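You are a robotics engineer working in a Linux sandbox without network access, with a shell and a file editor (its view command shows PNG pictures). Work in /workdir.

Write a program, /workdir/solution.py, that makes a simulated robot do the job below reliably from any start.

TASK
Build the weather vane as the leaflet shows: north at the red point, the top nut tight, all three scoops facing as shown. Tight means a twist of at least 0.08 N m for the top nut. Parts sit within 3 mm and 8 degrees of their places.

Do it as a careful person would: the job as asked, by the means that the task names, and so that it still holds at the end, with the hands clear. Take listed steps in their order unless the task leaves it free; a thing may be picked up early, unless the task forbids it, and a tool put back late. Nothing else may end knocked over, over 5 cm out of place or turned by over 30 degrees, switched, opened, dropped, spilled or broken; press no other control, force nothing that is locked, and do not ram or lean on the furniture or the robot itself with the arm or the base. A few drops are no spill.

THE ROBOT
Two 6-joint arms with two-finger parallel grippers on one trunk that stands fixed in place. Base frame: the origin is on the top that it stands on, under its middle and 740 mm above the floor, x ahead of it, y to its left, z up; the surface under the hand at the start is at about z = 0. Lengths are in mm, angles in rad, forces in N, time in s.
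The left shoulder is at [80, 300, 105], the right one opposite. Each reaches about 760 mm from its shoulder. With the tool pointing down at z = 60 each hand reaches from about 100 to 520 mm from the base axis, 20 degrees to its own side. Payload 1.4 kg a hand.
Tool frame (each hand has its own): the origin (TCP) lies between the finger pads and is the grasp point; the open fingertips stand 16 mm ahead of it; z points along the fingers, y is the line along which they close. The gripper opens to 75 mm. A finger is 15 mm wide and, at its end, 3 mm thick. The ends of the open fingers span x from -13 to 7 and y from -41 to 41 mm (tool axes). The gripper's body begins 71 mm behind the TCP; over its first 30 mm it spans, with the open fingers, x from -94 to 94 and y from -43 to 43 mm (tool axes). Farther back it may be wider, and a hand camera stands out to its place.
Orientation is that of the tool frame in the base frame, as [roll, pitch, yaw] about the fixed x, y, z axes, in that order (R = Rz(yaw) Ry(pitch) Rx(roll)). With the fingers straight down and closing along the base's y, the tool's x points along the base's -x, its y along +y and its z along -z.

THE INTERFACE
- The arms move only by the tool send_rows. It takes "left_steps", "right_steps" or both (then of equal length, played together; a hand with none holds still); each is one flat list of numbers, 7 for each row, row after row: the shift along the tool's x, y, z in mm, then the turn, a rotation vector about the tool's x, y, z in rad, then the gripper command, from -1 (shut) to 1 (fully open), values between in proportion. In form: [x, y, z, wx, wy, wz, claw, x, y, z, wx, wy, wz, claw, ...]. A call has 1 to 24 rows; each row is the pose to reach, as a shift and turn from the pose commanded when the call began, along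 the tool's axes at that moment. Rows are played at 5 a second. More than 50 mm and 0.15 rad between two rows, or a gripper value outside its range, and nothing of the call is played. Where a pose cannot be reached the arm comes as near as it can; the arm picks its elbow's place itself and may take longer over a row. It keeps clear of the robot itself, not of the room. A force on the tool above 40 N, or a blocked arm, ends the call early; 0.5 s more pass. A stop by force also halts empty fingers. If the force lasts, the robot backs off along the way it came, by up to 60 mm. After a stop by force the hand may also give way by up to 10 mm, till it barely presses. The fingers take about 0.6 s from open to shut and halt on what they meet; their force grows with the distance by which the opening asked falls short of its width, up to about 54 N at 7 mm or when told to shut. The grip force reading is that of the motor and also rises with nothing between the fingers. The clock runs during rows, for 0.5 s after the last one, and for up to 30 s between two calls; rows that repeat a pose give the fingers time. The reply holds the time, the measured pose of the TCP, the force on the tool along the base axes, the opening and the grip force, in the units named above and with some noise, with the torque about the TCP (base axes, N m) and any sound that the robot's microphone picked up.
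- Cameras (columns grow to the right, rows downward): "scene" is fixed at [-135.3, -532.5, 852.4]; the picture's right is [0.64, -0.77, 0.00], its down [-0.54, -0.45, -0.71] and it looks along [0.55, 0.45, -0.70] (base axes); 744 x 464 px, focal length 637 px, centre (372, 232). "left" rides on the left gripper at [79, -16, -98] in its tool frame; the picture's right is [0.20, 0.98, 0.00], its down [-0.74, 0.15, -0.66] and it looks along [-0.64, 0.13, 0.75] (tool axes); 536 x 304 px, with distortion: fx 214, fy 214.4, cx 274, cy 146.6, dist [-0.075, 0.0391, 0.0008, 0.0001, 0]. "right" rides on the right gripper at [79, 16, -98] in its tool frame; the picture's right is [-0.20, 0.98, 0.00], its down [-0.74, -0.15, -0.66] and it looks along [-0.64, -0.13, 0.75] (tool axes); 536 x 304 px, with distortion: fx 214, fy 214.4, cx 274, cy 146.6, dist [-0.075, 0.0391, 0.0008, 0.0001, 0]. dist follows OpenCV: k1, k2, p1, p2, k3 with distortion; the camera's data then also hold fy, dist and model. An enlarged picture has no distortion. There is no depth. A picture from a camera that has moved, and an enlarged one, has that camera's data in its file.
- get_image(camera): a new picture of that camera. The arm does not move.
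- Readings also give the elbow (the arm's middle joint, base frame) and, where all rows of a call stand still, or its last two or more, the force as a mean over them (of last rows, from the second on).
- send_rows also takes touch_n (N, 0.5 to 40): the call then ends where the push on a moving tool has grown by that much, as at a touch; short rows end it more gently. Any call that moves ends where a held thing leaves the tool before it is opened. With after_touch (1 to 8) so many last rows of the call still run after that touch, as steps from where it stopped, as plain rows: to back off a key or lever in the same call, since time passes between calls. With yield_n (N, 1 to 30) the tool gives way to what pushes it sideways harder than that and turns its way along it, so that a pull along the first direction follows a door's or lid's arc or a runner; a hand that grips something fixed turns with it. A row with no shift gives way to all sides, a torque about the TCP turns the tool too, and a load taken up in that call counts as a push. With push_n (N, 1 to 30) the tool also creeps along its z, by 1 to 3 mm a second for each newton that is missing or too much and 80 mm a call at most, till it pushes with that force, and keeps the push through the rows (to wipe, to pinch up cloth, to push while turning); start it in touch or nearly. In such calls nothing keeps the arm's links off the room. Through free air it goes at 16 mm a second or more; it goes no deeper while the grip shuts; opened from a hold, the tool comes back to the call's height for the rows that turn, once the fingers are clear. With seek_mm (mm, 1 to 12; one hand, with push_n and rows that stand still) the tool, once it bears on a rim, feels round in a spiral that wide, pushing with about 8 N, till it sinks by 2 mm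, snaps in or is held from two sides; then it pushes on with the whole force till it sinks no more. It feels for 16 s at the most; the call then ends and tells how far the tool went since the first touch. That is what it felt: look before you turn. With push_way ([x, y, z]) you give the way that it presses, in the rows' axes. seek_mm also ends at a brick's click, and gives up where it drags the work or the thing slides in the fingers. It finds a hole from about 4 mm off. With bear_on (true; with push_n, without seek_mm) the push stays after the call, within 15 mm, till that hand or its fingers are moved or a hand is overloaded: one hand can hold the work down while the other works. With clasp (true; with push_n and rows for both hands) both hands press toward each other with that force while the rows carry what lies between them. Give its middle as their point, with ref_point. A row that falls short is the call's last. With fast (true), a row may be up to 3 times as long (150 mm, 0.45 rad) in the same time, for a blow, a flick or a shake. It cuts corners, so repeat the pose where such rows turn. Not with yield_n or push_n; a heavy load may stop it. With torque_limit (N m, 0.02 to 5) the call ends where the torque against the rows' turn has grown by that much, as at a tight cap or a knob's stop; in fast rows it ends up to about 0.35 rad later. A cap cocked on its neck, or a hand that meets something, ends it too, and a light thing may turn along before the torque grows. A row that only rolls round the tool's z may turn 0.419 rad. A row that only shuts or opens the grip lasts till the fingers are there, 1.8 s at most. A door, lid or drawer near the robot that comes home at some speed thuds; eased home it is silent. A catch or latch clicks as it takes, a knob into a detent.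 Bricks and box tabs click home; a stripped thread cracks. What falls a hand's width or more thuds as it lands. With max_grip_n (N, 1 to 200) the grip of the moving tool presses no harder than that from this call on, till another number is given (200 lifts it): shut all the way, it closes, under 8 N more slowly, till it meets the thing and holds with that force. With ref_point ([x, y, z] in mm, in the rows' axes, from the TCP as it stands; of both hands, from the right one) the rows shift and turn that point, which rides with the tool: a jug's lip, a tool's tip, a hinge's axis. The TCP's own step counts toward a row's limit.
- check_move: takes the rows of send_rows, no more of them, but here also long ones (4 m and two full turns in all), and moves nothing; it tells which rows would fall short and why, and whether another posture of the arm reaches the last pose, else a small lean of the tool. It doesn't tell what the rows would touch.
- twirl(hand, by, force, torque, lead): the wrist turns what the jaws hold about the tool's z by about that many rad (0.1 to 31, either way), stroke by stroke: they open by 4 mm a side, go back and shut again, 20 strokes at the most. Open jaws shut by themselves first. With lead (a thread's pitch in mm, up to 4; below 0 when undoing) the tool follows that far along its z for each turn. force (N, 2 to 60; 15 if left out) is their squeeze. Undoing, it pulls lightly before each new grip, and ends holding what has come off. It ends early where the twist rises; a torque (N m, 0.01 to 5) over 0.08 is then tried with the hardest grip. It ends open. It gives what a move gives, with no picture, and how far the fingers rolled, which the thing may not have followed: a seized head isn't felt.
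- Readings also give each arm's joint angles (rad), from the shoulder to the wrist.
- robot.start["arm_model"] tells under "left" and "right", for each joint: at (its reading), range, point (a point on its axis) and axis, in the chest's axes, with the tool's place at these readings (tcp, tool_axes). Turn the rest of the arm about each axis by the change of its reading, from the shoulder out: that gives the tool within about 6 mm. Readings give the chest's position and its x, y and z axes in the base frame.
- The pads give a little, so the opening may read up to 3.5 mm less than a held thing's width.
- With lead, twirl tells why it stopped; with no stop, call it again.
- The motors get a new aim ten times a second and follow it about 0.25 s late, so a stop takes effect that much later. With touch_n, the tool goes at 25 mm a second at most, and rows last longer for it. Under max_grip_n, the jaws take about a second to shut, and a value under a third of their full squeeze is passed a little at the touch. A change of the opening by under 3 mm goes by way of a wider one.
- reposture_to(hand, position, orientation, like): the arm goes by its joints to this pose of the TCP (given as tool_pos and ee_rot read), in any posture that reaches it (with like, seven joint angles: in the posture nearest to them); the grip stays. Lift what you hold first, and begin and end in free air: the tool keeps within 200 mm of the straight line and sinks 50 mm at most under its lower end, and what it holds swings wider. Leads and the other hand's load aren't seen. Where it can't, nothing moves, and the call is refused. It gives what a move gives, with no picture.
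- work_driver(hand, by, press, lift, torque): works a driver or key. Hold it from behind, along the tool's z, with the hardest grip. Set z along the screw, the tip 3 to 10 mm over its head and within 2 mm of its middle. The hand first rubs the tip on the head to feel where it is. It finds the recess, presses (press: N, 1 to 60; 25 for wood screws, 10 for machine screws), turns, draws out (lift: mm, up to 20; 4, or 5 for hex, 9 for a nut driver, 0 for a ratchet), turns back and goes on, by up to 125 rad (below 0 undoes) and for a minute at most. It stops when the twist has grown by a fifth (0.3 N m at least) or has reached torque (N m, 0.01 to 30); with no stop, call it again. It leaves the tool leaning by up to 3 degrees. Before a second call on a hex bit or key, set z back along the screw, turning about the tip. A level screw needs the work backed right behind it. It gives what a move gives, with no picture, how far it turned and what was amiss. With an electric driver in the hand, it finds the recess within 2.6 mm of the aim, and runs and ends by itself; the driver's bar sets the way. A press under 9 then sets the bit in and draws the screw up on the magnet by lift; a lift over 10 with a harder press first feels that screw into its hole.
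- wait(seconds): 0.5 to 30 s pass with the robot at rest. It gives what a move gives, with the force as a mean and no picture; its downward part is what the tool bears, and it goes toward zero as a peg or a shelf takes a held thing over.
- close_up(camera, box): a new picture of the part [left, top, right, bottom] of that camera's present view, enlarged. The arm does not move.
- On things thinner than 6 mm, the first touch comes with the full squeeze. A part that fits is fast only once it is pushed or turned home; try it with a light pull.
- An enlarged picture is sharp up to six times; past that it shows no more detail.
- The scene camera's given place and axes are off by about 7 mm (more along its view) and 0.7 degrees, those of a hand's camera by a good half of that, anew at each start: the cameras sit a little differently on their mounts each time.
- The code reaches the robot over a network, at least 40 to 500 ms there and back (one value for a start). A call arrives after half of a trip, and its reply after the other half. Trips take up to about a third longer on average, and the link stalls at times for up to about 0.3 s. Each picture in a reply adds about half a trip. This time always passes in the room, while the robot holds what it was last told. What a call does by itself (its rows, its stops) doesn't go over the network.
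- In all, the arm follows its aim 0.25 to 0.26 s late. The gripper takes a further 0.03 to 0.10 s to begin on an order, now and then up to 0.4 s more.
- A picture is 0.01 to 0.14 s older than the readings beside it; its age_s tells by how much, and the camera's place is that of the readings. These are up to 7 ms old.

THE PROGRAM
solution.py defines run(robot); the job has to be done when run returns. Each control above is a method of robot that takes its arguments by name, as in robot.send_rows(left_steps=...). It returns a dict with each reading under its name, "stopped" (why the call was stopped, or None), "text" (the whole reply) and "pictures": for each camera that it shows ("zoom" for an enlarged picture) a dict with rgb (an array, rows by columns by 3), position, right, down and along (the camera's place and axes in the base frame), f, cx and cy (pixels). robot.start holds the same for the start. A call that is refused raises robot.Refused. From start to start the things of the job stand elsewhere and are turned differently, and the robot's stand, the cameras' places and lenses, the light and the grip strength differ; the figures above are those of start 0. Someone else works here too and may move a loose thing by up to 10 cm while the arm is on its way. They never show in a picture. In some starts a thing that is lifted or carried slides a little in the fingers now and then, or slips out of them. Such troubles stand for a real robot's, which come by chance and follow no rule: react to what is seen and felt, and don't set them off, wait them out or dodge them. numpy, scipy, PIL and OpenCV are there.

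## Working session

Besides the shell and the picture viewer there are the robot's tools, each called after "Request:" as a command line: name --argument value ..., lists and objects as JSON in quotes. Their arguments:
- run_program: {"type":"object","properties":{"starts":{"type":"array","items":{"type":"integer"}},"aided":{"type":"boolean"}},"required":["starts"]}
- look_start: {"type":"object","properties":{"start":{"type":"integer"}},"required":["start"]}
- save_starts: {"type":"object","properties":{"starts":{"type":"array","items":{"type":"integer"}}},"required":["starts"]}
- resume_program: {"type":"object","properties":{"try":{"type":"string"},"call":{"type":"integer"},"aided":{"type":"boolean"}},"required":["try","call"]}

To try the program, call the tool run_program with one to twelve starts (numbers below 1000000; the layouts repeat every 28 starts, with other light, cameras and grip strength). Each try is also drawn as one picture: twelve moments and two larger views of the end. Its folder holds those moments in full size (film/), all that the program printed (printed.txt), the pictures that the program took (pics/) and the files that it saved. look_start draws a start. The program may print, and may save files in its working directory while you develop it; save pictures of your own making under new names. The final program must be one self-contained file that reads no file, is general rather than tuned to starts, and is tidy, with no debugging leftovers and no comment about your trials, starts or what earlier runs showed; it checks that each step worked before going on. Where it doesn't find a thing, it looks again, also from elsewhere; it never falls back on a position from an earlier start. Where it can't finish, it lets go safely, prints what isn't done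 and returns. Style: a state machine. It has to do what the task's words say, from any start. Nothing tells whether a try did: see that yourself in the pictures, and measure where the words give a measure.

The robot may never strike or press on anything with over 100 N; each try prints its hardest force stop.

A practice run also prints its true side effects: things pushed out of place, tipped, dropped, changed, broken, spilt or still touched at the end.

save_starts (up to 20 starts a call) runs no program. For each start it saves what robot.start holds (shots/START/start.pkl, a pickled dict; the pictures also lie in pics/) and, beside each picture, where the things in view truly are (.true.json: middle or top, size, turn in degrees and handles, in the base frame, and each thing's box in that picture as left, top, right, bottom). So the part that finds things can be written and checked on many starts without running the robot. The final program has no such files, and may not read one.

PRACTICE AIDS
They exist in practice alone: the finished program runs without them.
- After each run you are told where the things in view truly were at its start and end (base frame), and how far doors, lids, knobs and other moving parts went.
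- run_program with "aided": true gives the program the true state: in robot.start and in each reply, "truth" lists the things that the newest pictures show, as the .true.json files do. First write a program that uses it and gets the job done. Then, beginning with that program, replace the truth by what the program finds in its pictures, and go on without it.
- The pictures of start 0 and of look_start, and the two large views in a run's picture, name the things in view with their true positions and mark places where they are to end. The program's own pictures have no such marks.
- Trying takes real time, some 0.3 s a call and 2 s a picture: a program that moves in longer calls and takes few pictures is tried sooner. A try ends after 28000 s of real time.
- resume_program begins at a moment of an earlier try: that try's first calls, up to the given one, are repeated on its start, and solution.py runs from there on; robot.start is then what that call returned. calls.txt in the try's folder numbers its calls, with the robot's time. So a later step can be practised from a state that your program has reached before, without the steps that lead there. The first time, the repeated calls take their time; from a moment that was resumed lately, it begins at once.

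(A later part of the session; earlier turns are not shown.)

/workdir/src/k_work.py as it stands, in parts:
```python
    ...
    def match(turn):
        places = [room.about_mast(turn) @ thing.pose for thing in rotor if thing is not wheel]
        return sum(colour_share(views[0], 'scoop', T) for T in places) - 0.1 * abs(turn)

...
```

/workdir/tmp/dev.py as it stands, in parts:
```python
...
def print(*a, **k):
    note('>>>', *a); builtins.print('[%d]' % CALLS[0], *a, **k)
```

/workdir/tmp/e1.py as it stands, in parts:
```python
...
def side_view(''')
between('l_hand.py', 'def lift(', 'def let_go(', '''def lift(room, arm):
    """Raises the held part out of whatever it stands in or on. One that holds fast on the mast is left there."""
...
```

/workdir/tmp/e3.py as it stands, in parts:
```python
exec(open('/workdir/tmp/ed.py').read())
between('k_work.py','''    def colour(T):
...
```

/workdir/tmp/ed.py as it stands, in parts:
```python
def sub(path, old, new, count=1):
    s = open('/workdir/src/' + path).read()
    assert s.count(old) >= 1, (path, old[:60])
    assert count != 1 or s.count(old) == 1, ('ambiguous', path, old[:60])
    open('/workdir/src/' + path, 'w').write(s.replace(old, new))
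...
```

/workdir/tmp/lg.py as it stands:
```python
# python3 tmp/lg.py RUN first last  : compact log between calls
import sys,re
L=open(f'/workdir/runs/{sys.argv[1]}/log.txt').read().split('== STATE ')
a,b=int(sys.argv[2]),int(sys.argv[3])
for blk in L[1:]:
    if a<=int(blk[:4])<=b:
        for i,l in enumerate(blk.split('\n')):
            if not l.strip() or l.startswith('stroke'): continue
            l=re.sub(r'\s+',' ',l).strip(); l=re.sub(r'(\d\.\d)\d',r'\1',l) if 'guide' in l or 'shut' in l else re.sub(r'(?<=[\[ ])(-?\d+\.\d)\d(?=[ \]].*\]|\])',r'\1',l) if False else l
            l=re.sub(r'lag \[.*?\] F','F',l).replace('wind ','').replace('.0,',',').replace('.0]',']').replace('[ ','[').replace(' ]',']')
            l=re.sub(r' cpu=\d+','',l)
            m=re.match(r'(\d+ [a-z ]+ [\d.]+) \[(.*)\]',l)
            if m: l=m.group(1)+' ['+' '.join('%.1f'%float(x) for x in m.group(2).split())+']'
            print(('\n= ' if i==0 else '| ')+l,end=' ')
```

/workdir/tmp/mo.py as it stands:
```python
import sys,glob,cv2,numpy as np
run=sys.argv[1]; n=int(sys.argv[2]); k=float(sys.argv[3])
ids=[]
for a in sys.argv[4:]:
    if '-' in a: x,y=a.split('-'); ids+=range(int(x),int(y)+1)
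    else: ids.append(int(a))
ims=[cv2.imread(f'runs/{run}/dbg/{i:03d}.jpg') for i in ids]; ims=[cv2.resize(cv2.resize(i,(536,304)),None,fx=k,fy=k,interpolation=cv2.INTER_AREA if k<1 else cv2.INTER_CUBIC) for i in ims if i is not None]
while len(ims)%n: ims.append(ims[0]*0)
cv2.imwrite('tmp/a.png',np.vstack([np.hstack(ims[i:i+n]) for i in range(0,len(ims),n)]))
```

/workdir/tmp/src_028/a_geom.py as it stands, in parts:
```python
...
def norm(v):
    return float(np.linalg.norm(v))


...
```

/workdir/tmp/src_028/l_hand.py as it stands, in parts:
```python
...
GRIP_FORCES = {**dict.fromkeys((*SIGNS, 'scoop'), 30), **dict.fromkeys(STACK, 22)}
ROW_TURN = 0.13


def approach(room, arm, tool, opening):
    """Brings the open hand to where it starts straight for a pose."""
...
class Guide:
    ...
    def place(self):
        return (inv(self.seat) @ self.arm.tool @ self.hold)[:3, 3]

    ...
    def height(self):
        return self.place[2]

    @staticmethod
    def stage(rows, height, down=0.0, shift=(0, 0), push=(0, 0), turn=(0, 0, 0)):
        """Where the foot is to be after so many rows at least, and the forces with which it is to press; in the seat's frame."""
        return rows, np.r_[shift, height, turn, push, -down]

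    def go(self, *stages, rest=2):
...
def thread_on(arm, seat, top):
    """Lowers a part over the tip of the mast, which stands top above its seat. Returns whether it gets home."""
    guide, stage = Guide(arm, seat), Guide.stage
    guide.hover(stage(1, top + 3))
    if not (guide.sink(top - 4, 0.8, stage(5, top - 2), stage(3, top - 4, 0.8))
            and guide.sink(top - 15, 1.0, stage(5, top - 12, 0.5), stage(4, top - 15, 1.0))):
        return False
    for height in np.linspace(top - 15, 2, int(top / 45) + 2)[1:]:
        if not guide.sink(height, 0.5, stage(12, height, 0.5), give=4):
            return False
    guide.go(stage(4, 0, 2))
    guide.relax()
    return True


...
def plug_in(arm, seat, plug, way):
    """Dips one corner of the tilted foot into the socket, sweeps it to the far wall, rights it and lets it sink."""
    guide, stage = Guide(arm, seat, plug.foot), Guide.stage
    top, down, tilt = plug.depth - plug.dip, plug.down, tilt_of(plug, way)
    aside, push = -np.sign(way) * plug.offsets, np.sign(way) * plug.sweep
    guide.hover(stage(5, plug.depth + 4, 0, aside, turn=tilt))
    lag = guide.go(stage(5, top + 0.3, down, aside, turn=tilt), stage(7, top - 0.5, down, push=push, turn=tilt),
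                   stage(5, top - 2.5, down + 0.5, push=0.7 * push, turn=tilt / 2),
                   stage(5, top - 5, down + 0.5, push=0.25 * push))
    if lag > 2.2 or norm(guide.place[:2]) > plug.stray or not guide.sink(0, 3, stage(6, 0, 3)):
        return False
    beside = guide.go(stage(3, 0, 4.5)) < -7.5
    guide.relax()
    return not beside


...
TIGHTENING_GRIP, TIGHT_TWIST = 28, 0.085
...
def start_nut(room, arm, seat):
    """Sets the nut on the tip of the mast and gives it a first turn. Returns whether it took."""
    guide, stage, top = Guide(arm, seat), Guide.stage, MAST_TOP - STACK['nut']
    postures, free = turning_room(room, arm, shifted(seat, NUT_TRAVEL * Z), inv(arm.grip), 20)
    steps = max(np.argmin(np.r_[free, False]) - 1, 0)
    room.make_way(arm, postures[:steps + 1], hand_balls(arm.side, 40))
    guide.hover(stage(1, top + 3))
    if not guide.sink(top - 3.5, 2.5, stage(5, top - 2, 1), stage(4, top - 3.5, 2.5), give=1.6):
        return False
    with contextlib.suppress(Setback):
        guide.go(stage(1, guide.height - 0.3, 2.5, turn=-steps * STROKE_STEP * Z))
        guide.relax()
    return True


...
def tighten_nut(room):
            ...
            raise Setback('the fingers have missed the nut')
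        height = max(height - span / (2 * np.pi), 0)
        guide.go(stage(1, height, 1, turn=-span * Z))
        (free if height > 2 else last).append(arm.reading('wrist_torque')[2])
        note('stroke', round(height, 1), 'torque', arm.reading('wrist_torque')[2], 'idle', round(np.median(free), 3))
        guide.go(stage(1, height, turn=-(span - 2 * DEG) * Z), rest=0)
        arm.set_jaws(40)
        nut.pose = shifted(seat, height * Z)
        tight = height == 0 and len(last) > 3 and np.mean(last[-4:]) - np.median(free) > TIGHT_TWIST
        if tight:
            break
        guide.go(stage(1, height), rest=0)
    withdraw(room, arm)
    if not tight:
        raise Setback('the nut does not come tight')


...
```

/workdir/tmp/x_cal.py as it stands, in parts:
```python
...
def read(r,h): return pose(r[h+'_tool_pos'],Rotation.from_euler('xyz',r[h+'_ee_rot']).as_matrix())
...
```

```bash
cd /workdir; python3 tmp/lg.py 028_start201 505 570 | cut -c1-900; echo; echo; python3 tmp/lg.py 028_start202 515 560 | cut -c1-900; echo; echo;  python3 tmp/lg.py 028_start204 170 200 | cut -c1-500; echo; echo; python3 tmp/lg.py 028_start211 280 330 | cut -c1-700
```

```text
= 0505_prepare_scoop t=986 | plan scoop right cost 0.1 lean 45 turn 0.0 plan 
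= 0505_take_scoop t=986 | 187 look scoop 0.65 [0.3 -0.2 0.9 0.2 -0.2 0.3] | [514 t999] shut F [-2.0 -0.2 0.2] w 38.9 26.5 
= 0515_carry_scoop t=1001 | 188 held scoop 0.58 [1.1 1.5 -0.4 0.3 -0.9 1.0] 
= 0517_fit_scoop t=1006 | 189 wheel 0.53 [-0.3 -0.5 -0.2 -1.0 2.5 0.7] | 190 wheel 0.53 [-0.3 -0.5 -0.2 -1.0 2.5 0.7] | 191 anchor 0.57 [-1.1 -1.8 -0.4 -1.1 2.4 -0.3] | 192 anchor 0.71 [-0.1 -0.5 -0.2 -1.2 2.6 -0.2] | 193 held scoop 0.53 [-2.7 -0.7 -2.0 0.9 -2.1 0.2] | 194 held scoop 0.53 [-2.7 -0.7 -2.0 0.9 -2.1 0.2] | 195 wheel 0.51 [0.4 -1.0 -0.4 -0.9 2.6 0.2] | 196 wheel 0.51 [0.4 -1.0 -0.4 -0.9 2.6 0.2] | 197 anchor 0.55 [-1.0 -1.5 -0.3 -1.0 2.4 -0.3] | 198 anchor 0.70 [0.5 -1.2 -0.4 -0.9 2.6 -0.2] | 199 held scoop 0.52 [-0.5 1.0 -0.1 -0.4 -0.2 -0.1] | 200 held scoop 0.52 [-0.5 1.0 -0.1 -0.4 -0.2 -0.1] | !! call 524 send_rows stopped in row 7 (right hand): the held thing left the tool; the commanded pose is now the measured one ['stopped in row 7 (right hand): the held thing left the tool; the commanded pose is now the measured one'] | [524 t1017] guide [18. 0.] h=17.5 F [1.9 2.2 2.
= 0524_recover_scoop t=1017 | 201 wheel 0.69 [-0.4 0.5 0.1 -0.8 2.2 -1.2] 
= 0529_check_scoop t=1026 | 202 wheel 0.60 [-1.3 -1.1 -0.1 -1.4 2.7 0.1] | 203 anchor 0.65 [-1.2 -1.2 -0.1 -1.3 2.7 0.0] | 204 check scoop 0.08 [1.6 1.3 -1.5 -0.2 0.2 0.3] | 205 wheel 0.68 [-0.4 0.5 0.1 -0.9 2.1 -0.1] | 206 anchor 0.69 [-0.3 0.5 -0.0 -0.8 1.8 0.0] | 207 check scoop 0.12 [-0.4 -0.7 -5.6 0.4 -0.1 -0.8] | 208 wheel 0.80 [-0.7 0.4 -1.1 -1.4 1.8 0.1] | 209 anchor 0.81 [-0.8 0.4 -1.0 -1.5 1.8 0.0] | 210 check scoop 0.16 [-0.1 0.1 3.0 0.1 0.3 0.3] | 211 wheel 0.56 [-0.2 -0.2 0.1 -1.4 2.6 0.4] | 212 anchor 0.58 [-0.2 -0.2 0.1 -1.4 2.5 0.0] | 213 check scoop 0.04 [0.0 0.1 -3.0 0.0 -0.0 -0.0] | 214 wheel 0.77 [-0.3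 -0.4 -0.9 -1.3 2.1 -0.1] | 215 anchor 0.78 [-0.4 -0.3 -0.9 -1.3 2.1 0.0] | 216 check scoop 0.15 [-0.0 0.1 4.4 -0.5 0.7 -0.1] | >>> Setback: the scoop is not seen at its place. 
= 0537_recover_scoop t=1040 | base shift 0.42 [-2.38 -0.75 0. 0. 0. -0.75] 
= 0539_choose_scoop t=1045 | 217 wheel 0.72 [-0.3 -0.0 -0.1 -0.4 2.1 -0.2] 
= 0541_locate_scoop t=1048 | 218 survey | 219 lead scoop 0.49 [11.8 4.2 1.4 -62.0 -44.4 -26.3] | 220 lead scoop 0.54 [4.1 8.9 10.8 -61.7 -46.8 -27.7] 
= 0547_prepare_scoop t=1062 | plan scoop left cost 3.7 lean 60 turn -60.0 plan 
= 0547_turn_scoop t=1062 | 221 wheel 0.64 [1.1 0.8 0.1 0.3 -0.2 -0.1] 
= 0556_prepare_scoop t=1088 | plan scoop left cost 2.9 lean 60 turn 0.0 plan 
= 0556_take_scoop t=1088 | 222 look scoop 0.63 [-1.5 -1.4 0.7 -0.0 -0.1 -0.2] | [566 t1104] shut F [-0.1 0.4 -0.2] w 38.9 25.9 
= 0567_carry_scoop t=1105 | 223 held scoop 0.59 [1.4 -0.1 -0.1 -0.9 -0.3 -1.8] 
= 0569_fit_scoop t=1111 | 224 wheel 0.50 [-1.0 -1.0 -0.5 0.2 -0.0 0.3] | 225 wheel 0.50 [-1.0 -1.0 -0.5 0.2 -0.0 0.3] | 226 anchor 0.69 [0.2 0.8 -1.4 0.2 -0.0 -0.2] | 227 anchor 0.68 [-1.3 -1.0 -0.2 0.5 0.3 -0.2] | 228 held scoop 0.52 [0.5 1.9 0.1 -0.5 -0.5 0.9] | 229 held scoop 0.52 [0.5 1.9 0.1 -0.5 -0.5 0.9] | 230 wheel 0.50 [-0.7 -0.9 -0.6 0.0 -0.0 -0.1] | 231 wheel 0.50 [-0.7 -0.9 -0.6 0.0 -0.0 -0.1] | 232 anchor 0.69 [0.1 0.7 -1.4 0.2 0.0 -0.2] | 233 anchor 0.67 [-0.9 -0.6 -0.1 0.5 0.3 -0.1] | 234 held scoop 0.50 [-0.2 -0.5 -0.3 0.1 -0.1 -0.1] | 235 held scoop 0.50 [-0.2 -0.5 -0.3 0.1 -0.1 -0.1] | [576 t1123] guide [18. 0.] h=17.0 F [-2.1 2.2 -2.4] w 38.9 26.3 [10.0 0.4 16.7 8.5 18.4 0] | [577 t1124] guide [18. 0.] h=16.9 F [-0.9 2.1 -1.9] w 38.9 26.2 [10.6 -2.1 16.7 8.3 18.6 0.] | [578 t1126] guide [18. 0.] h=18.1 F [-0.5 2.0 -1.6] w 38.9 26.3 [9.8 -3.2 17.9 8.2 18.7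 -0] | [579 t1



= 0522_prepare_scoop t=1018 | plan scoop right cost 4.3 lean 76 turn 0.0 plan 
= 0522_take_scoop t=1018 | 197 look scoop 0.47 [0.1 1.1 -0.1 -0.0 -0.0 -0.0] | [530 t1036] shut F [0.6 -0.0 0.6] w 37.7 28.5 
= 0531_carry_scoop t=1038 | 198 held scoop 0.47 [2.8 -4.5 -1.4 -0.6 4.1 7.2] | !! call 534 send_rows stopped in row 9 (right hand): the held thing left the tool; the commanded pose is now the measured one ['stopped in row 9 (right hand): the held thing left the tool; the commanded pose is now the measured one'] | >>> Setback: the right arm was held up (stopped in row 9 (right hand): the held thing left the tool; the commanded pose is now the measured one). 
= 0534_recover_scoop t=1045 
= 0535_choose_scoop t=1047 | 199 wheel 0.64 [0.9 -1.6 0.5 -0.0 0.6 -0.2] 
= 0538_locate_scoop t=1053 | 200 survey | 201 lead scoop 0.64 [11.0 5.1 -17.8 -46.0 82.0 49.3] | 202 lead scoop 0.65 [3.3 10.6 -10.5 -48.0 78.8 48.9] 
= 0543_prepare_scoop t=1061 | plan scoop right cost 6.9 lean 90 turn -80.0 plan_handover 
= 0543_turn_scoop t=1061 | 203 wheel 0.62 [1.2 -0.5 0.6 0.6 0.0 -1.4] 
= 0551_prepare_scoop t=1087 | plan scoop right cost 6.1 lean 90 turn 0.0 plan_handover 
= 0551_take_scoop t=1087 | 204 look scoop 0.56 [1.5 -2.0 -0.1 -0.1 -0.5 -0.9] | [561 t1105] shut F [-1.5 -0.6 0.6] w 6.3 30.4 



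= 0171_fit_east t=354 | 067 anchor 0.72 [-1.4 -0.0 1.9 0.0 0.1 0.0] | 068 anchor 0.83 [1.6 1.4 1.1 0.0 0.0 0.0] | 069 held east 0.45 [-2.4 -1.3 0.1 -0.0 -0.7 -0.1] | 070 held east 0.45 [-2.4 -1.3 0.1 -0.0 -0.7 -0.1] | 071 anchor 0.73 [-1.3 -0.1 2.0 0.0 0.1 0.0] | 072 anchor 0.84 [1.9 1.2 1.1 0.0 0.0 0.0] | 073 held east 0.41 [-1.0 -0.2 0.0 -0.3 0.9 -0.1] | 074 held east 0.41 [-1.0 -0.2 0.0 -0.3 0.9 -0.1] | [178 t368] guide [15.6 0.] h=17.0 F [-1.8 4.9 -1.9] w 4.2 30.8 [2.5 2.8 16.9 6.4 -3.5 -0.1
= 0184_check_east t=383 | 075 anchor 0.87 [0.4 0.1 1.6 0.0 0.0 -0.1] | 076 check east 0.50 [0.1 0.1 -0.9 0.1 0.1 0.3] 
= 0185_choose_east t=383 
= 0185_locate_sleeve t=383 | >>> Setback: the right arm was held up (out of reach). 
= 0186_recover_sleeve t=389 | base shift 0.7 [0.11 0.58 0. 0. 0. -0.2] 
= 0190_choose_sleeve t=394 
= 0190_locate_sleeve t=394 | 077 lead sleeve 0.59 [-33.4 -1.2 -0.2 -1.3 90.2 1.4] 
= 0192_prepare_sleeve t=400 | plan sleeve left cost 5.8 lean 80 turn 0.0 plan_handover 
= 0192_take_sleeve t=400 | 078 look sleeve 0.77 [0.7 1.0 0.5 -0.0 -0.2 -0.2] | [202 t434] shut F [0.1 0.6 0.1] w 17.1 17.5 



= 0292_check_wheel t=626 | 122 wheel 0.13 [0.1 -0.3 0.4 0.0 -0.0 0.8] | 123 wheel 0.21 [0.5 1.0 1.7 -0.0 0.0 -9.1] | 124 wheel 0.15 [0.1 -0.9 1.1 -0.0 0.0 -2.6] | 125 wheel 0.22 [-0.5 -0.7 -1.0 -0.0 0.0 31.3] | 126 wheel 0.14 [0.2 -0.9 1.2 0.0 -0.0 -0.8] | >>> Setback: the wheel is not seen at its place. 
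= 0301_recover_wheel t=638 
= 0301_choose_wheel t=638 
= 0301_locate_wheel t=638 | 127 survey | 128 lead wheel 0.61 [-15.2 0.2 -9.8 -0.0 -0.1 5.7] | 129 lead wheel 0.68 [-14.8 -0.4 -10.9 0.1 0.1 6.0] 
= 0307_prepare_wheel t=653 | plan wheel left cost 2.1 lean 30 turn 0.0 plan 
= 0307_take_wheel t=653 | 130 look wheel 0.83 [-0.9 -1.8 0.4 0.1 0.0 -0.3] | [316 t673] shut F [-1.4 0.2 0.5] w 22.8 20.1 
= 0317_carry_wheel t=675 | 131 held wheel 0.80 [-1.2 -0.7 -1.3 -0.3 0.1 0.6] 
= 0321_fit_wheel t=689 | 132 anchor 0.66 [0.1 1.4 0.9 -0.0 0.0 0.0] | 133 anchor 0.80 [-0.8 -0.1 -0.8 0.0 0.0 0.0] | 134 held wheel 0.63 [0.7 0.2 0.6 -0.3 0.2 0.3] | 135 held wheel 0.63 [0.7 0.2 0.6 -0.3 0.2 0.3] | 136 anchor 0.67 [0.1 1.5 1.0 -0.0 0.0 0.0] | 137 anchor 0.80 [-0.8 0.0 -0.4 -0.0 -0.0 -0.0] | 138 held wheel 0.61 [0.0 -0.2 -0.4 0.1 0.0 -0.1] | 139 held wheel 0.61 [0.0 -0.2 -0.4 0.1 0.0 -0.1] | [328 t703] guide [34. -0.] h=34.3 F [0.8 -1.4 1.3] w 22.8 19.9 [-0.4 0.1 34.3 0.1 0.2 0.1] | [329 t706] guide [27. -0.8] h=29.6 F [0.2 0.3 1] w 22.8 19.5 [0.4 -0.4 29.6 -0.3 -0.2 0] | [330 t711] guide [27. -0.8] h=25.9 F [0.1 -0.7 0.2] w 22.8 20.4 [-1.6 -0.7 25.8 0.1 0.4 -0.1] | [331 t714
```

```bash
cd /workdir; ls runs | head -30; ls tmp/*.png | head -30; grep -l . runs/001_start0/pics/* 2>/dev/null | head -20
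```

```text
003_start3
004_start0
005_start1
006_start12
006_start15
006_start18
006_start27
007_start0
007_start7
008_start0
008_start29
008_start7
009_start0
009_start7
010_start0
011_start0
012_start0
012_start10
012_start13
012_start17
012_start19
012_start2
012_start25
012_start3
012_start5
012_start6
012_start7
012_start8
013_start0
014_start0
tmp/a.png
tmp/b.png
tmp/id_025.png
tmp/id_026.png
tmp/m0.png
tmp/m12.png
tmp/m18.png
tmp/m24.png
tmp/m6.png
tmp/p_start12.png
tmp/p_start15.png
tmp/p_start18.png
tmp/p_start27.png
```

```bash
cd /workdir; python3 tmp/lg.py 028_start211 262 292 | sed 's/F \[[^]]*\]//g' | cut -c1-1900; python3 tmp/mo.py 028_start211 3 0.8 118 119 120 121 122 123 125 128 129; ls pics | head; ls runs/00[1-5]*/pics | head -40
```

```text
= 0262_choose_arrow t=553 
= 0262_locate_wheel t=553 | 111 lead wheel 0.78 [-19.4 -4.7 -10.0 0.5 0.3 12.2] 
= 0264_prepare_wheel t=558 | plan wheel right cost 0.7 lean 30 turn 0.0 plan 
= 0264_take_wheel t=558 | 112 look wheel 0.75 [1.1 -0.2 -0.3 -0.3 -0.6 0.1] | [272 t575] shut  w 23.4 21.2 
= 0273_carry_wheel t=577 | 113 held wheel 0.69 [0.1 -1.0 -0.0 -0.1 -0.1 -0.3] 
= 0275_fit_wheel t=582 | 114 anchor 0.46 [-0.9 -0.9 0.6 0.0 -0.0 -0.0] | 115 anchor 0.48 [0.1 -0.7 1.5 -0.1 0.1 0.0] | 116 held wheel 0.40 [-1.6 -1.1 -0.4 -0.6 -0.2 -0.7] | 117 held wheel 0.40 [-1.6 -1.1 -0.4 -0.6 -0.2 -0.7] | 118 anchor 0.46 [1.3 0.7 0.1 -0.0 0.0 0.0] | 119 anchor 0.61 [1.7 -1.5 0.8 0.1 0.1 0.0] | 120 held wheel 0.42 [-3.6 0.3 1.4 0.8 -0.2 0.9] | 121 held wheel 0.42 [-3.6 0.3 1.4 0.8 -0.2 0.9] | [283 t603] guide [34. -0.] h=33.5  w 23.4 21.1 [-1.6 -1.4 33.5 -0.1 0.0 0.2] | [284 t604] guide [34. -0.] h=33.9  w 23.4 22.1 [-0.2 0.6 33.9 -0.0 -0. 0.2] | [285 t607] guide [27. -0.8] h=31.5  w 23.4 21.2 [1.3 3. 31.5 0.7 -0.5 0.2] | [286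 t613] guide [27. -0.8] h=27.8  w 23.4 21.5 [7.8 4.1 27.8 0.5 -1.5 -0.3] | [287 t616] guide [16. -1.] h=17.6  w 23.4 21.3 [8.9 5.0 17.5 0.5 -1.6 -0.3] | [288 t619] guide [2. -0.5] h=3.7  w 23.4 21.5 [9.0 5.5 3.6 0.5 -1.3 -0.3] | [289 t621] guide [0 -2] h=0.7  w 23.4 21.7 [8.9 5.7 0.6 0.8 -1.5 -0.2] | [290 t623] guide [0.6 -0.] h=1.0  w 23.4 21.4 [9.3 5.6 0.9 0.7 -1.4 -0.3] 
= 0292_check_wheel t=626 | 122 wheel 0.13 [0.1 -0.3 0.4 0.0 -0.0 0.8] | 123 wheel 0.21 [0.5 1.0 1.7 -0.0 0.0 -9.1] | 124 wheel 0.15 [0.1 -0.9 1.1 -0.0 0.0 -2.6] | 125 wheel 0.22 [-0.5 -0.7 -1.0 -0.0 0.0 31.3] | 126 wheel 0.14 [0.2 -0.9 1.2 0.0 -0.0 -0.8] | >>> Setback: the wheel is not seen at its place. 
runs/003_start3/pics:
000_left.json
000_left.png
000_right.json
000_right.png
000_scene.json
000_scene.png
001_zoom.json
001_zoom.png
002_zoom.json
002_zoom.png
003_zoom.json
003_zoom.png
004_zoom.json
004_zoom.png
005_zoom.json
005_zoom.png
006_zoom.json
006_zoom.png
007_zoom.json
007_zoom.png
008_zoom.json
008_zoom.png
009_zoom.json
009_zoom.png

runs/004_start0/pics:
000_left.json
000_left.png
000_right.json
000_right.png
000_scene.json
000_scene.png
051_left.json
051_left.png
052_zoom.json
052_zoom.png

runs/005_start1/pics:
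000_left.json
```

View /workdir/tmp/a.png

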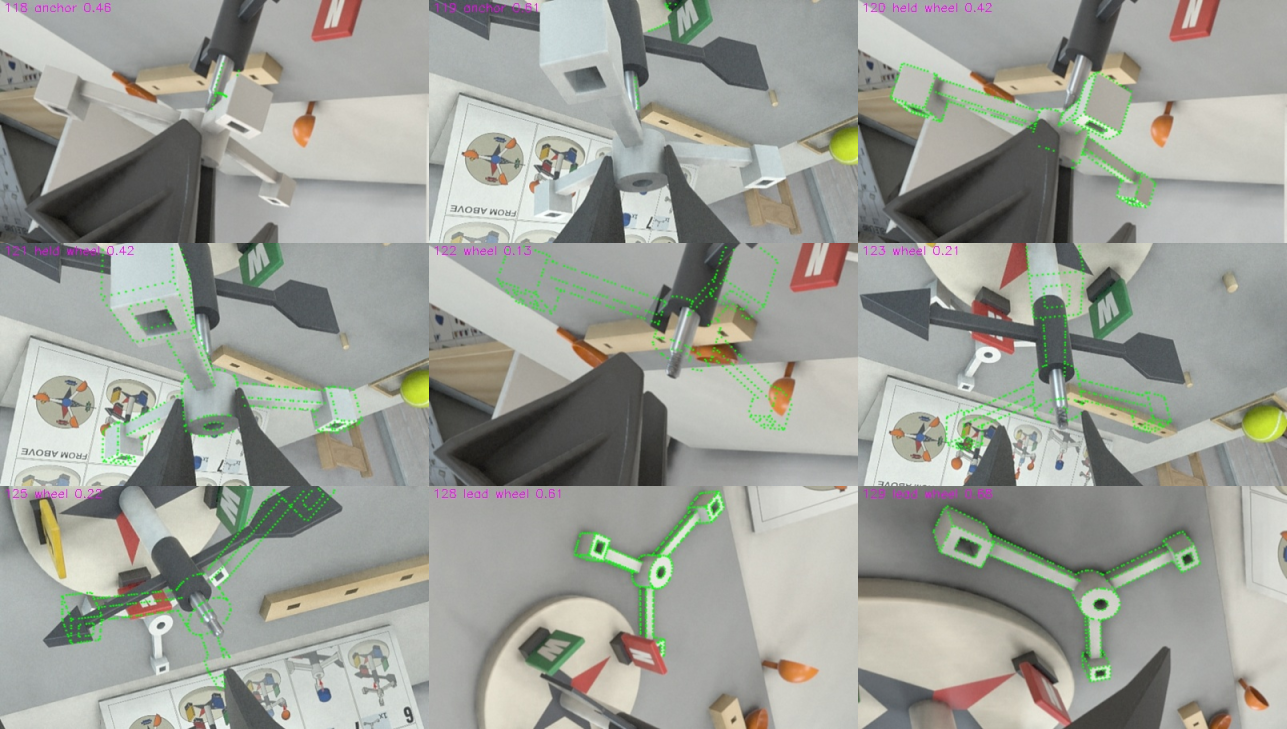

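```bash
cd /workdir; cat > tmp/t_th.py <<'E'
import re,glob,os,numpy as np
R={}
for d in sorted(glob.glob('/workdir/runs/02[5-8]_start*')):
    if not os.path.isdir(d): continue
    L=open(d+'/log.txt').read().split('== STATE ')[1:]
    for k,blk in enumerate(L):
        m=re.match(r'(\d+)_fit_(sleeve|arrow|wheel|nut)',blk)
        if not m: continue
        g=re.findall(r'guide \[ ?(\S+) +(\S+) *\] h=(\S+) .*F \[([^\]]*)\].*\[([^\[\]]*)\] *[^\[\]]*$',blk,re.M)
        g=[x for x in g if len(x[4].split())==6]
        if not g: continue
        off=[np.hypot(*np.array(x[4].split(),float)[:2]) for x in g]
        bad='Setback' in blk; bad2=k+1<len(L) and 'Setback' in L[k+1]
        R.setdefault(m.group(2),[]).append(off[-1] if not(bad or bad2) else np.nan)
        if bad or bad2 or off[-1]>4: print(d[-12:],m.group(0),'FAIL' if bad else 'CHECKFAIL' if bad2 else 'ok',' '.join('%s>%s(%.0f)'%(x[0],x[2],o) for x,o in zip(g,off)))
for k,v in R.items(): print(k,len(v),np.nanpercentile(v,[50,90,100]).round(1))
E
python3 tmp/t_th.py; python3 - <<'E'
import cv2
ims=[cv2.imread(f'/workdir/runs/003_start3/pics/00{i}_zoom.png') for i in (1,2)]
print([i.shape for i in ims])
import numpy as np
cv2.imwrite('/workdir/tmp/a.png',np.hstack(ims) if ims[0].shape==ims[1].shape else ims[0])
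E
```

```text
025_start112 0285_fit_wheel FAIL 34.>33.0(1) 34.>33.0(1) 34.>33.0(1) 34.>36.1(2) 27.>25.9(1) 16.>13.5(1) 2.>10.8(1)
025_start113 0306_fit_nut FAIL 13.>11.5(1) 6.5>10.1(1) 6.5>10.0(3)
025_start113 0318_fit_nut FAIL 13.>12.4(1) 13.>12.9(1) 6.5>4.9(1) 4.59>5.0(1)
025_start124 0264_fit_wheel FAIL 34.>30.9(2) 34.>31.4(2) 34.>35.6(1) 34.>35.7(0) 27.>30.1(1) 27.>29.9(5)
025_start124 0314_fit_nut FAIL 13.>11.3(0) 6.5>9.5(1) 6.5>9.5(1)
025_start125 0314_fit_nut FAIL 13.>11.3(1) 13.>11.3(1) 13.>12.2(0) 6.5>9.9(1) 6.5>10.1(7)
026_start160 0264_fit_wheel FAIL 34.>31.0(1) 34.>31.3(0) 34.>34.2(0) 27.>30.1(1) 27.>27.8(1) 16.>18.9(2) 16.>18.9(1)
027_start168 0191_fit_sleeve FAIL 144.>146.1(1) 144.>143.9(1) 144.>142.9(1) 144.>142.9(1) 137.>139.7(4) 137.>135.4(9) 126.>124.0(10) 95.>95.2(11) 64.>69.8(14) 64.>69.0(14)
027_start178 0262_fit_wheel FAIL 34.>35.1(1) 34.>32.7(1) 34.>32.8(0) 27.>30.8(3) 27.>31.1(10)
028_start211 0230_fit_arrow FAIL 79.>77.8(0) 72.>76.2(1) 72.>76.4(6)
028_start211 0275_fit_wheel CHECKFAIL 34.>33.5(2) 34.>33.9(1) 27.>31.5(3) 27.>27.8(9) 16.>17.6(10) 2.>3.7(11) 0>0.7(11) 0.66>1.0(11)
sleeve 45 [1.2 2.1 3. ]
arrow 45 [1.1 2.  2.7]
wheel 48 [0.8 1.5 2.7]
nut 46 [1.7 3.2 3.6]
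[(464, 744, 3), (464, 744, 3)]
```

View /workdir/tmp/a.png

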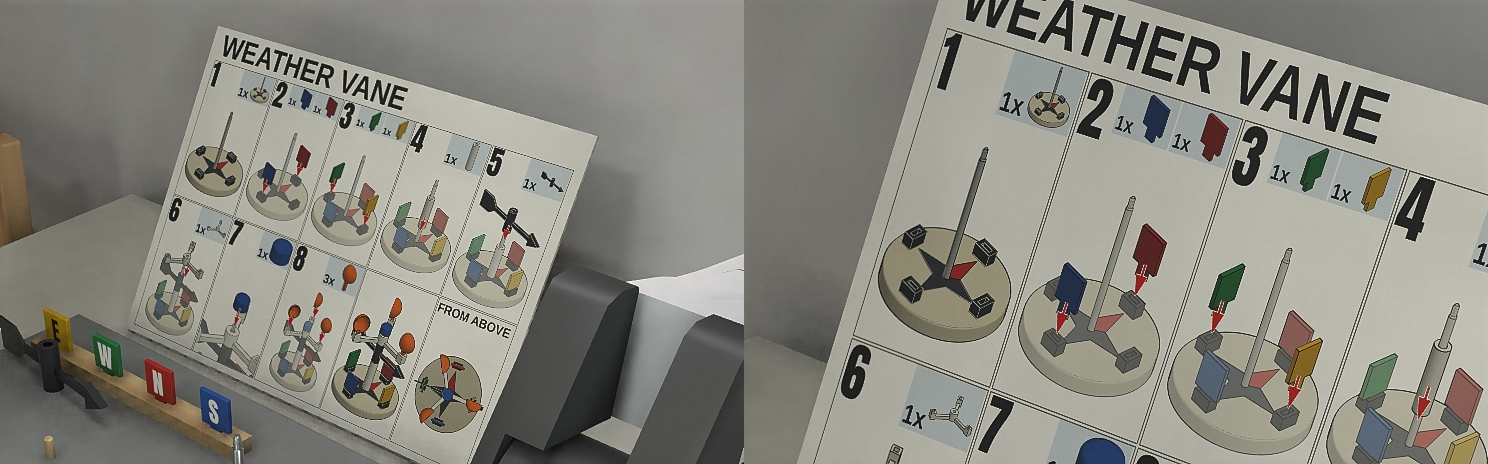

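```bash
cd /workdir; python3 - <<'E'
exec(open('tmp/ed.py').read())
sub('l_hand.py', """        return self.place[2]

""", """        return self.place[2]

    @property
    def offset(self):
        return norm(self.place[:2])

""")
sub('l_hand.py', "norm(guide.place[:2]) > plug.stray", "guide.offset > plug.stray")
sub('l_hand.py', """stage(4, top - 15, 1.0))):
""", """stage(4, top - 15, 1.0))
            and guide.offset < OFF_MAST):
""")
sub('l_hand.py', "stage(4, top - 3.5, 2.5), give=1.6):", "stage(4, top - 3.5, 2.5), give=1.6) or guide.offset > OFF_MAST:")
sub('l_hand.py', "ROW_TURN = 0.13\n", "ROW_TURN = 0.13\n# A part that sinks farther than this from the axis of the mast is going down beside it.\nOFF_MAST = 6.0\n")
sub('l_hand.py', "np.mean(last[-4:]) - np.median(free) > TIGHT_TWIST", "min(np.mean(last[-4:]), *last[-2:]) > np.median(free) + TIGHT_TWIST")
E
cat src/a_geom.py src/b_shape.py src/c_parts.py
```

```text
"""Builds the weather vane of the leaflet with two arms.

Lengths are in mm and angles in rad. A pose is a 4 x 4 matrix.
"""
import collections
import contextlib
import copy
import functools
import itertools

import cv2
import numpy as np
from scipy.optimize import least_squares
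from scipy.spatial import ConvexHull, cKDTree
from scipy.spatial.transform import Rotation

X, Y, Z = np.eye(3)
DEG = np.pi / 180


# ---------------------------------------------------------------- poses

def rot(vector):
    return cv2.Rodrigues(np.asarray(vector, float))[0]


def rotvec(matrix):
    return Rotation.from_matrix(matrix[:3, :3]).as_rotvec()


def pose(position=(0, 0, 0), turn=np.eye(3)):
    out = np.eye(4)
    out[:3, :3] = turn
    out[:3, 3] = position
    return out


def inv(T):
    return pose(-T[:3, :3].T @ T[:3, 3], T[:3, :3].T)


def apply(T, points):
    return np.asarray(points, float) @ T[:3, :3].T + T[:3, 3]


def unit(v):
    v = np.asarray(v, float)
    return v / np.maximum(np.linalg.norm(v, axis=-1, keepdims=True), 1e-9)


def norm(v):
    return float(np.linalg.norm(v))


def wrap(angle, period=2 * np.pi):
    return (angle + period / 2) % period - period / 2


def azimuth(v):
    return float(np.arctan2(v[1], v[0]))


def angle_between(a, b):
    return float(np.arctan2(norm(np.cross(a, b)), np.dot(a, b)))


def swing(a, b):
    """The shortest rotation that takes direction a to direction b."""
    axis = np.cross(a, b)
    if norm(axis) < 1e-9:
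        axis = np.cross(a, X if abs(a[0]) < 0.9 else Y)
    return rot(unit(axis) * angle_between(a, b))


def shifted(T, shift):
    return pose(T[:3, 3] + shift, T[:3, :3])


def nudged(T, step):
    """T shifted by step[:3] and turned about its own origin by step[3:], along the outer axes."""
    return pose(T[:3, 3] + step[:3], rot(step[3:]) @ T[:3, :3])


def difference(T, origin):
    """The step that nudges origin onto T."""
    return np.r_[T[:3, 3] - origin[:3, 3], rotvec(T[:3, :3] @ origin[:3, :3].T)]


def turned_about(T, point, vector):
    R = rot(vector)
    return pose(point + R @ (T[:3, 3] - point), R @ T[:3, :3])


def upright(position, yaw=0.0):
    return pose(position, rot(Z * yaw))


def spin(yaw):
    return upright((0, 0, 0), yaw)


def stiffness(shift, turn):
    """Information matrix of a pose that is known to within these spreads."""
    return np.diag(1 / np.r_[np.ones(3) * shift, np.ones(3) * turn] ** 2)


# ---------------------------------------------------------------- shapes

def box(x, y, z):
    """Corners of a box; a number stands for a width about zero, a pair for two ends."""
    spans = [s if np.ndim(s) else (-s / 2, s / 2) for s in (x, y, z)]
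    return np.array(list(itertools.product(*spans)), float)


def ring(radius, z, count=32):
    a = np.arange(count) * 2 * np.pi / count
    return np.c_[radius * np.cos(a), radius * np.sin(a), np.full(count, z)]


def lathe(profile, count=32):
    return np.vstack([ring(r, z, count) for r, z in profile])


def frame(width, depth, z, centre=(0, 0)):
    corners = np.array([[-1, -1], [1, -1], [1, 1], [-1, 1]]) * [width / 2, depth / 2] + centre
    return np.c_[corners, np.full(4, z)]


def grid(length, width, count=5):
    spots = itertools.product(np.linspace(-0.5, 0.5, count), repeat=2)
    return np.array([(x * length, y * width, 0) for x, y in spots])


def spun(points, angle):
    return points @ rot(Z * angle).T


def thinned(points, grain):
    return points[np.unique(np.round(points / grain), axis=0, return_index=True)[1]]


class Block:
    """Convex solids, each given by its corners, of which only the room that they take matters."""

    def __init__(self, *solids):
        hulls = [ConvexHull(corners) for corners in solids]
        self.planes = [np.unique(hull.equations.round(6), axis=0) for hull in hulls]
        self.corners = [hull.points[hull.vertices] for hull in hulls]
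        self.balls = [(c.mean(0), np.linalg.norm(c - c.mean(0), axis=1).max()) for c in self.corners]
        low, high = np.vstack(self.corners).min(0), np.vstack(self.corners).max(0)
        self.middle, self.half = (low + high) / 2, (high - low) / 2

    def gap(self, points, within):
        return np.min([(points @ planes[:, :3].T + planes[:, 3]).max(-1) for planes in self.planes], 0)

    def hides(self, eye, points, margin=0.0):
        """Which points lie behind the solids, grown by margin, as seen from eye."""
        hidden = np.zeros(len(points), bool)
        rays = points - eye
        length = np.linalg.norm(rays, axis=1)
        rays = rays / length[:, None]
        for planes, (centre, radius) in zip(self.planes, self.balls):
            near = ~hidden & (np.sum((centre - eye) ** 2) - (rays @ (centre - eye)) ** 2 < (radius + margin + 1) ** 2)
            if near.any():
                slope = rays[near] @ planes[:, :3].T
                slope[np.abs(slope) < 1e-9] = 1e-9
                at = (margin - planes[:, 3] - planes[:, :3] @ eye) / slope
                enter = np.where(slope < 0, at, 0).max(1)
                leave = np.where(slope > 0, at, np.inf).min(1)
                hidden[near] = (enter < leave) & (enter < length[near])
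        return hidden


class Shape(Block):
    """A rigid thing made of convex solids and of closed lines drawn on them.

    solids: (corners, tone); lines: (corners, normal, tone). A line runs anticlockwise about
    its normal, and its tone is that of the area that it encloses.
    """

    def __init__(self, solids, lines=(), spacing=1.5, crease=50 * DEG):
        super().__init__(*(corners for corners, _ in solids))
        rows = []

        def sample(a, b, n1, n2, outward, sharp, tone):
            count = max(1, round(norm(b - a) / spacing))
            for t in (np.arange(count) + 0.5) / count:
                rows.append(np.r_[a + t * (b - a), (b - a) / count, n1, n2, outward, sharp, TONES.index(tone)])

        for corners, tone in solids:
            hull = ConvexHull(corners)
            normals = hull.equations[:, :3]
            for i, k in zip(*np.nonzero(hull.neighbors > np.arange(len(normals))[:, None])):
                n1, n2 = normals[i], normals[hull.neighbors[i, k]]
                if n1 @ n2 < 0.99999:
                    a, b = corners[np.delete(hull.simplices[i], k)]
                    sample(a, b, n1, n2, unit(n1 + n2), n1 @ n2 < np.cos(crease), tone)
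        for corners, normal, tone in lines:
            for a, b in zip(corners, np.roll(corners, -1, 0)):
                sample(a, b, normal, normal, unit(np.cross(b - a, normal)), 2, tone)
        rows = np.array(rows)
        self.points, self.along, self.n1, self.n2, self.outward = np.split(rows[:, :15], 5, 1)
        self.sharp, self.tone = rows[:, 15].astype(int), rows[:, 16].astype(int)

    def outline(self, eye):
        """Indices of the edge samples that face eye, and which of them part two tones."""
        rays = eye - self.points
        f1, f2 = np.sum(rays * self.n1, 1), np.sum(rays * self.n2, 1)
        rim = (f1 > 0) != (f2 > 0)
        square = np.minimum(f1, f2) > 0.12 * np.linalg.norm(rays, axis=1)
        index = np.nonzero(rim | (square & (self.sharp > 0)))[0]
        return index, (rim | (self.sharp == 2))[index]

    def skin(self):
        """Points all over the surface, about 2 mm apart."""
        patches = []
        for corners in self.corners:
            for a, b, c in corners[ConvexHull(corners).simplices]:
                count = int(max(norm(b - a), norm(c - a), norm(c - b)) / 1.5) + 1
                u, v = np.array(np.triu_indices(count + 1)) / count
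                patches.append(a + np.outer(u, b - a) + np.outer(1 - v, c - a))
        return thinned(np.vstack(patches), 2)

    def core(self):
        """Points well inside the solids."""
        return np.vstack([c.mean(0) + share * (c - c.mean(0)) for c in self.corners for share in (0.6, 0.8)])

    def tree(self):
        return cKDTree(self.skin)

    def filling(self):
        """Balls (x, y, z, radius) that stand for the shape when it is carried."""
        points = thinned(self.skin, 7)
        return np.c_[points, np.ones(len(points))]

    def gap(self, points, within):
        """Distance of points from the shape; where it is over within, a smaller one may be given."""
        gap = np.linalg.norm(np.maximum(np.abs(points - self.middle) - self.half, 0), axis=-1)
        near = gap < within
        if near.any():
            gap[near] = self.tree.query(points[near], eps=0.05)[0]
        return gap


# How a tone stands out from what lies round it, as weights of log red, green and blue.
CONTRAST = {
    'any': (0, 0, 0),
    'dark': (-0.33, -0.33, -0.33),
    'light': (0.33, 0.33, 0.33),
    'orange': (0.5, 0, -0.5),
    'red': (0.6, -0.6, 0),
    'blue': (-0.6, 0, 0.6),
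    'green': (-0.7, 0.7, 0),
    'yellow': (0.2, 0.3, -0.5),
    'wood': (0.9, 0, -0.9),
}
TONES = list(CONTRAST)
CONTRASTS = np.array(list(CONTRAST.values()), np.float32)


# ---------------------------------------------------------------- the kit

BOARD_TOP = 11.0
DISC_TOP, SOCKET_TOP, SOCKET_RING, SHOULDER, MAST_TOP = 17.0, 28.6, 62.0, 147.0, 158.0
WHEEL_RING, WHEEL_SOCKET_FLOOR, WHEEL_SOCKET_TOP = 66.0, 4.0, 18.0
STEM_BACK, STEM_END = -7.0, -38.0
RACK_X, RACK_FLOOR, RACK_TOP = 145.0, 4.0, 16.0


def base_shape():
    """The compass base; its origin lies on the board and its x points north."""
    solids = [(lathe([(78, 0), (80, 2), (80, DISC_TOP - 2), (79.4, DISC_TOP - 0.6), (78, DISC_TOP)], 96), 'any'),
              (lathe([(4, DISC_TOP), (4, SHOULDER - 1), (3.2, SHOULDER)], 20), 'any'),
              (lathe([(2.9, SHOULDER), (2.9, MAST_TOP - 1), (2, MAST_TOP)], 20), 'any')]
    lines, star = [], []
    for turn in np.arange(4) * np.pi / 2:
        socket = box((SOCKET_RING - 6.75, SOCKET_RING + 6.75), 23.4, (DISC_TOP, SOCKET_TOP))
        solids.append((spun(socket, turn), 'dark'))
        lines.append((spun(frame(5.4, 14.4, SOCKET_TOP, (SOCKET_RING, 0)), turn), Z, 'any'))
        star.append(spun(np.array([[51.3, 0, DISC_TOP], [11.8, 11.8, DISC_TOP]]), turn))
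    return Shape(solids, lines + [(np.vstack(star), Z, 'dark')], 2.5)


def sign_shape(tone):
    """A sign faces along x; its origin is the foot of its tab."""
    plate = np.vstack([box(5, 32.6, (12.7, 45.3)), box(3.6, 34, (12.7, 45.3)), box(3.6, 32.6, (12, 46))])
    return Shape([(plate, tone), (box(5, 12.2, (0, 12.5)), tone)])


def tube_shape(radius, height, tone, solids=(), lines=()):
    bores = [(ring(4.3, height), Z, 'dark'), (ring(4.3, 0)[::-1], -Z, 'dark')]
    return Shape([(lathe([(radius, 0), (radius, height)]), tone), *solids], [*bores, *lines])


def arrow_shape():
    def section(x, width, height):
        return box((x, x), width, (20.5 - height / 2, 20.5 + height / 2))

    shaft = np.vstack([section(-46, 4.5, 7.5), section(64, 4.5, 7.5)])
    head = np.vstack([section(63.2, 8.5, 25), section(90, 7.5, 0.5)])
    tail = np.vstack([section(-45, 3, 6.5), section(-60.7, 3, 34), section(-88.3, 3, 34)])
    return tube_shape(9.5, 45, 'dark', [(part, 'dark') for part in (shaft, head, tail)])


def wheel_shape():
    solids, lines = [], []
    for turn in np.arange(3) * 2 * np.pi / 3:
        solids.append((spun(box((11, WHEEL_RING - 7), 8, (0.5, 7.5)), turn), 'any'))
        solids.append((spun(box((WHEEL_RING - 7.4, WHEEL_RING + 7.4), 14.8, (0, WHEEL_SOCKET_TOP)), turn), 'any'))
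        lines.append((spun(frame(7.4, 7.4, WHEEL_SOCKET_TOP, (WHEEL_RING, 0)), turn), Z, 'dark'))
    return tube_shape(12, 20, 'any', solids, lines)


def nut_shape():
    body = lathe([(7, 0), (13, 3.5), (13, 17.3), (11.4, 19.1), (5.9, 22)])
    return Shape([(body, 'any')], [(ring(5.9, 22), Z, 'any'), (ring(3, 0)[::-1], -Z, 'any')], 1)


class Scoop(Shape):
    """A scoop opens along x and has its stem below; its origin is the middle of its rim."""

    def __init__(self):
        forward_turn = rot(Y * np.pi / 2).T
        cup = lathe([(20 * np.cos(a), -20 * np.sin(a)) for a in np.linspace(0, 1.45, 9)], 40) @ forward_turn
        stem = box((STEM_BACK - 3.2, STEM_BACK + 3.2), 6.4, (STEM_END, -17))
        rings = [(ring(radius, depth, 40) @ forward_turn, X, 'any') for radius, depth in ((18.5, 0), (7.2, -16.9))]
        super().__init__([(cup, 'orange'), (stem, 'orange')], rings, 1.0)

    def hides(self, eye, points, margin=0.0):
        """The inside of the cup is in sight through its mouth."""
        mouth = eye + (points - eye) * eye[0] / np.maximum(eye[0] - points[:, :1], 1e-6)
        inside = (eye[0] > 0) & (np.linalg.norm(points, axis=1) < 19.2) & (np.linalg.norm(mouth, axis=1) < 18)
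        return super().hides(eye, points, margin) & ~inside


BASE = base_shape()
SIGNS = ('south', 'north', 'west', 'east')
ORDER = (*SIGNS, 'sleeve', 'arrow', 'wheel', 'nut', 'scoop', 'scoop', 'scoop')
SHAPES = {'south': sign_shape('blue'), 'north': sign_shape('red'), 'west': sign_shape('green'),
          'east': sign_shape('yellow'), 'sleeve': tube_shape(9, 65, 'any'), 'arrow': arrow_shape(),
          'wheel': wheel_shape(), 'nut': nut_shape(), 'scoop': Scoop()}
```

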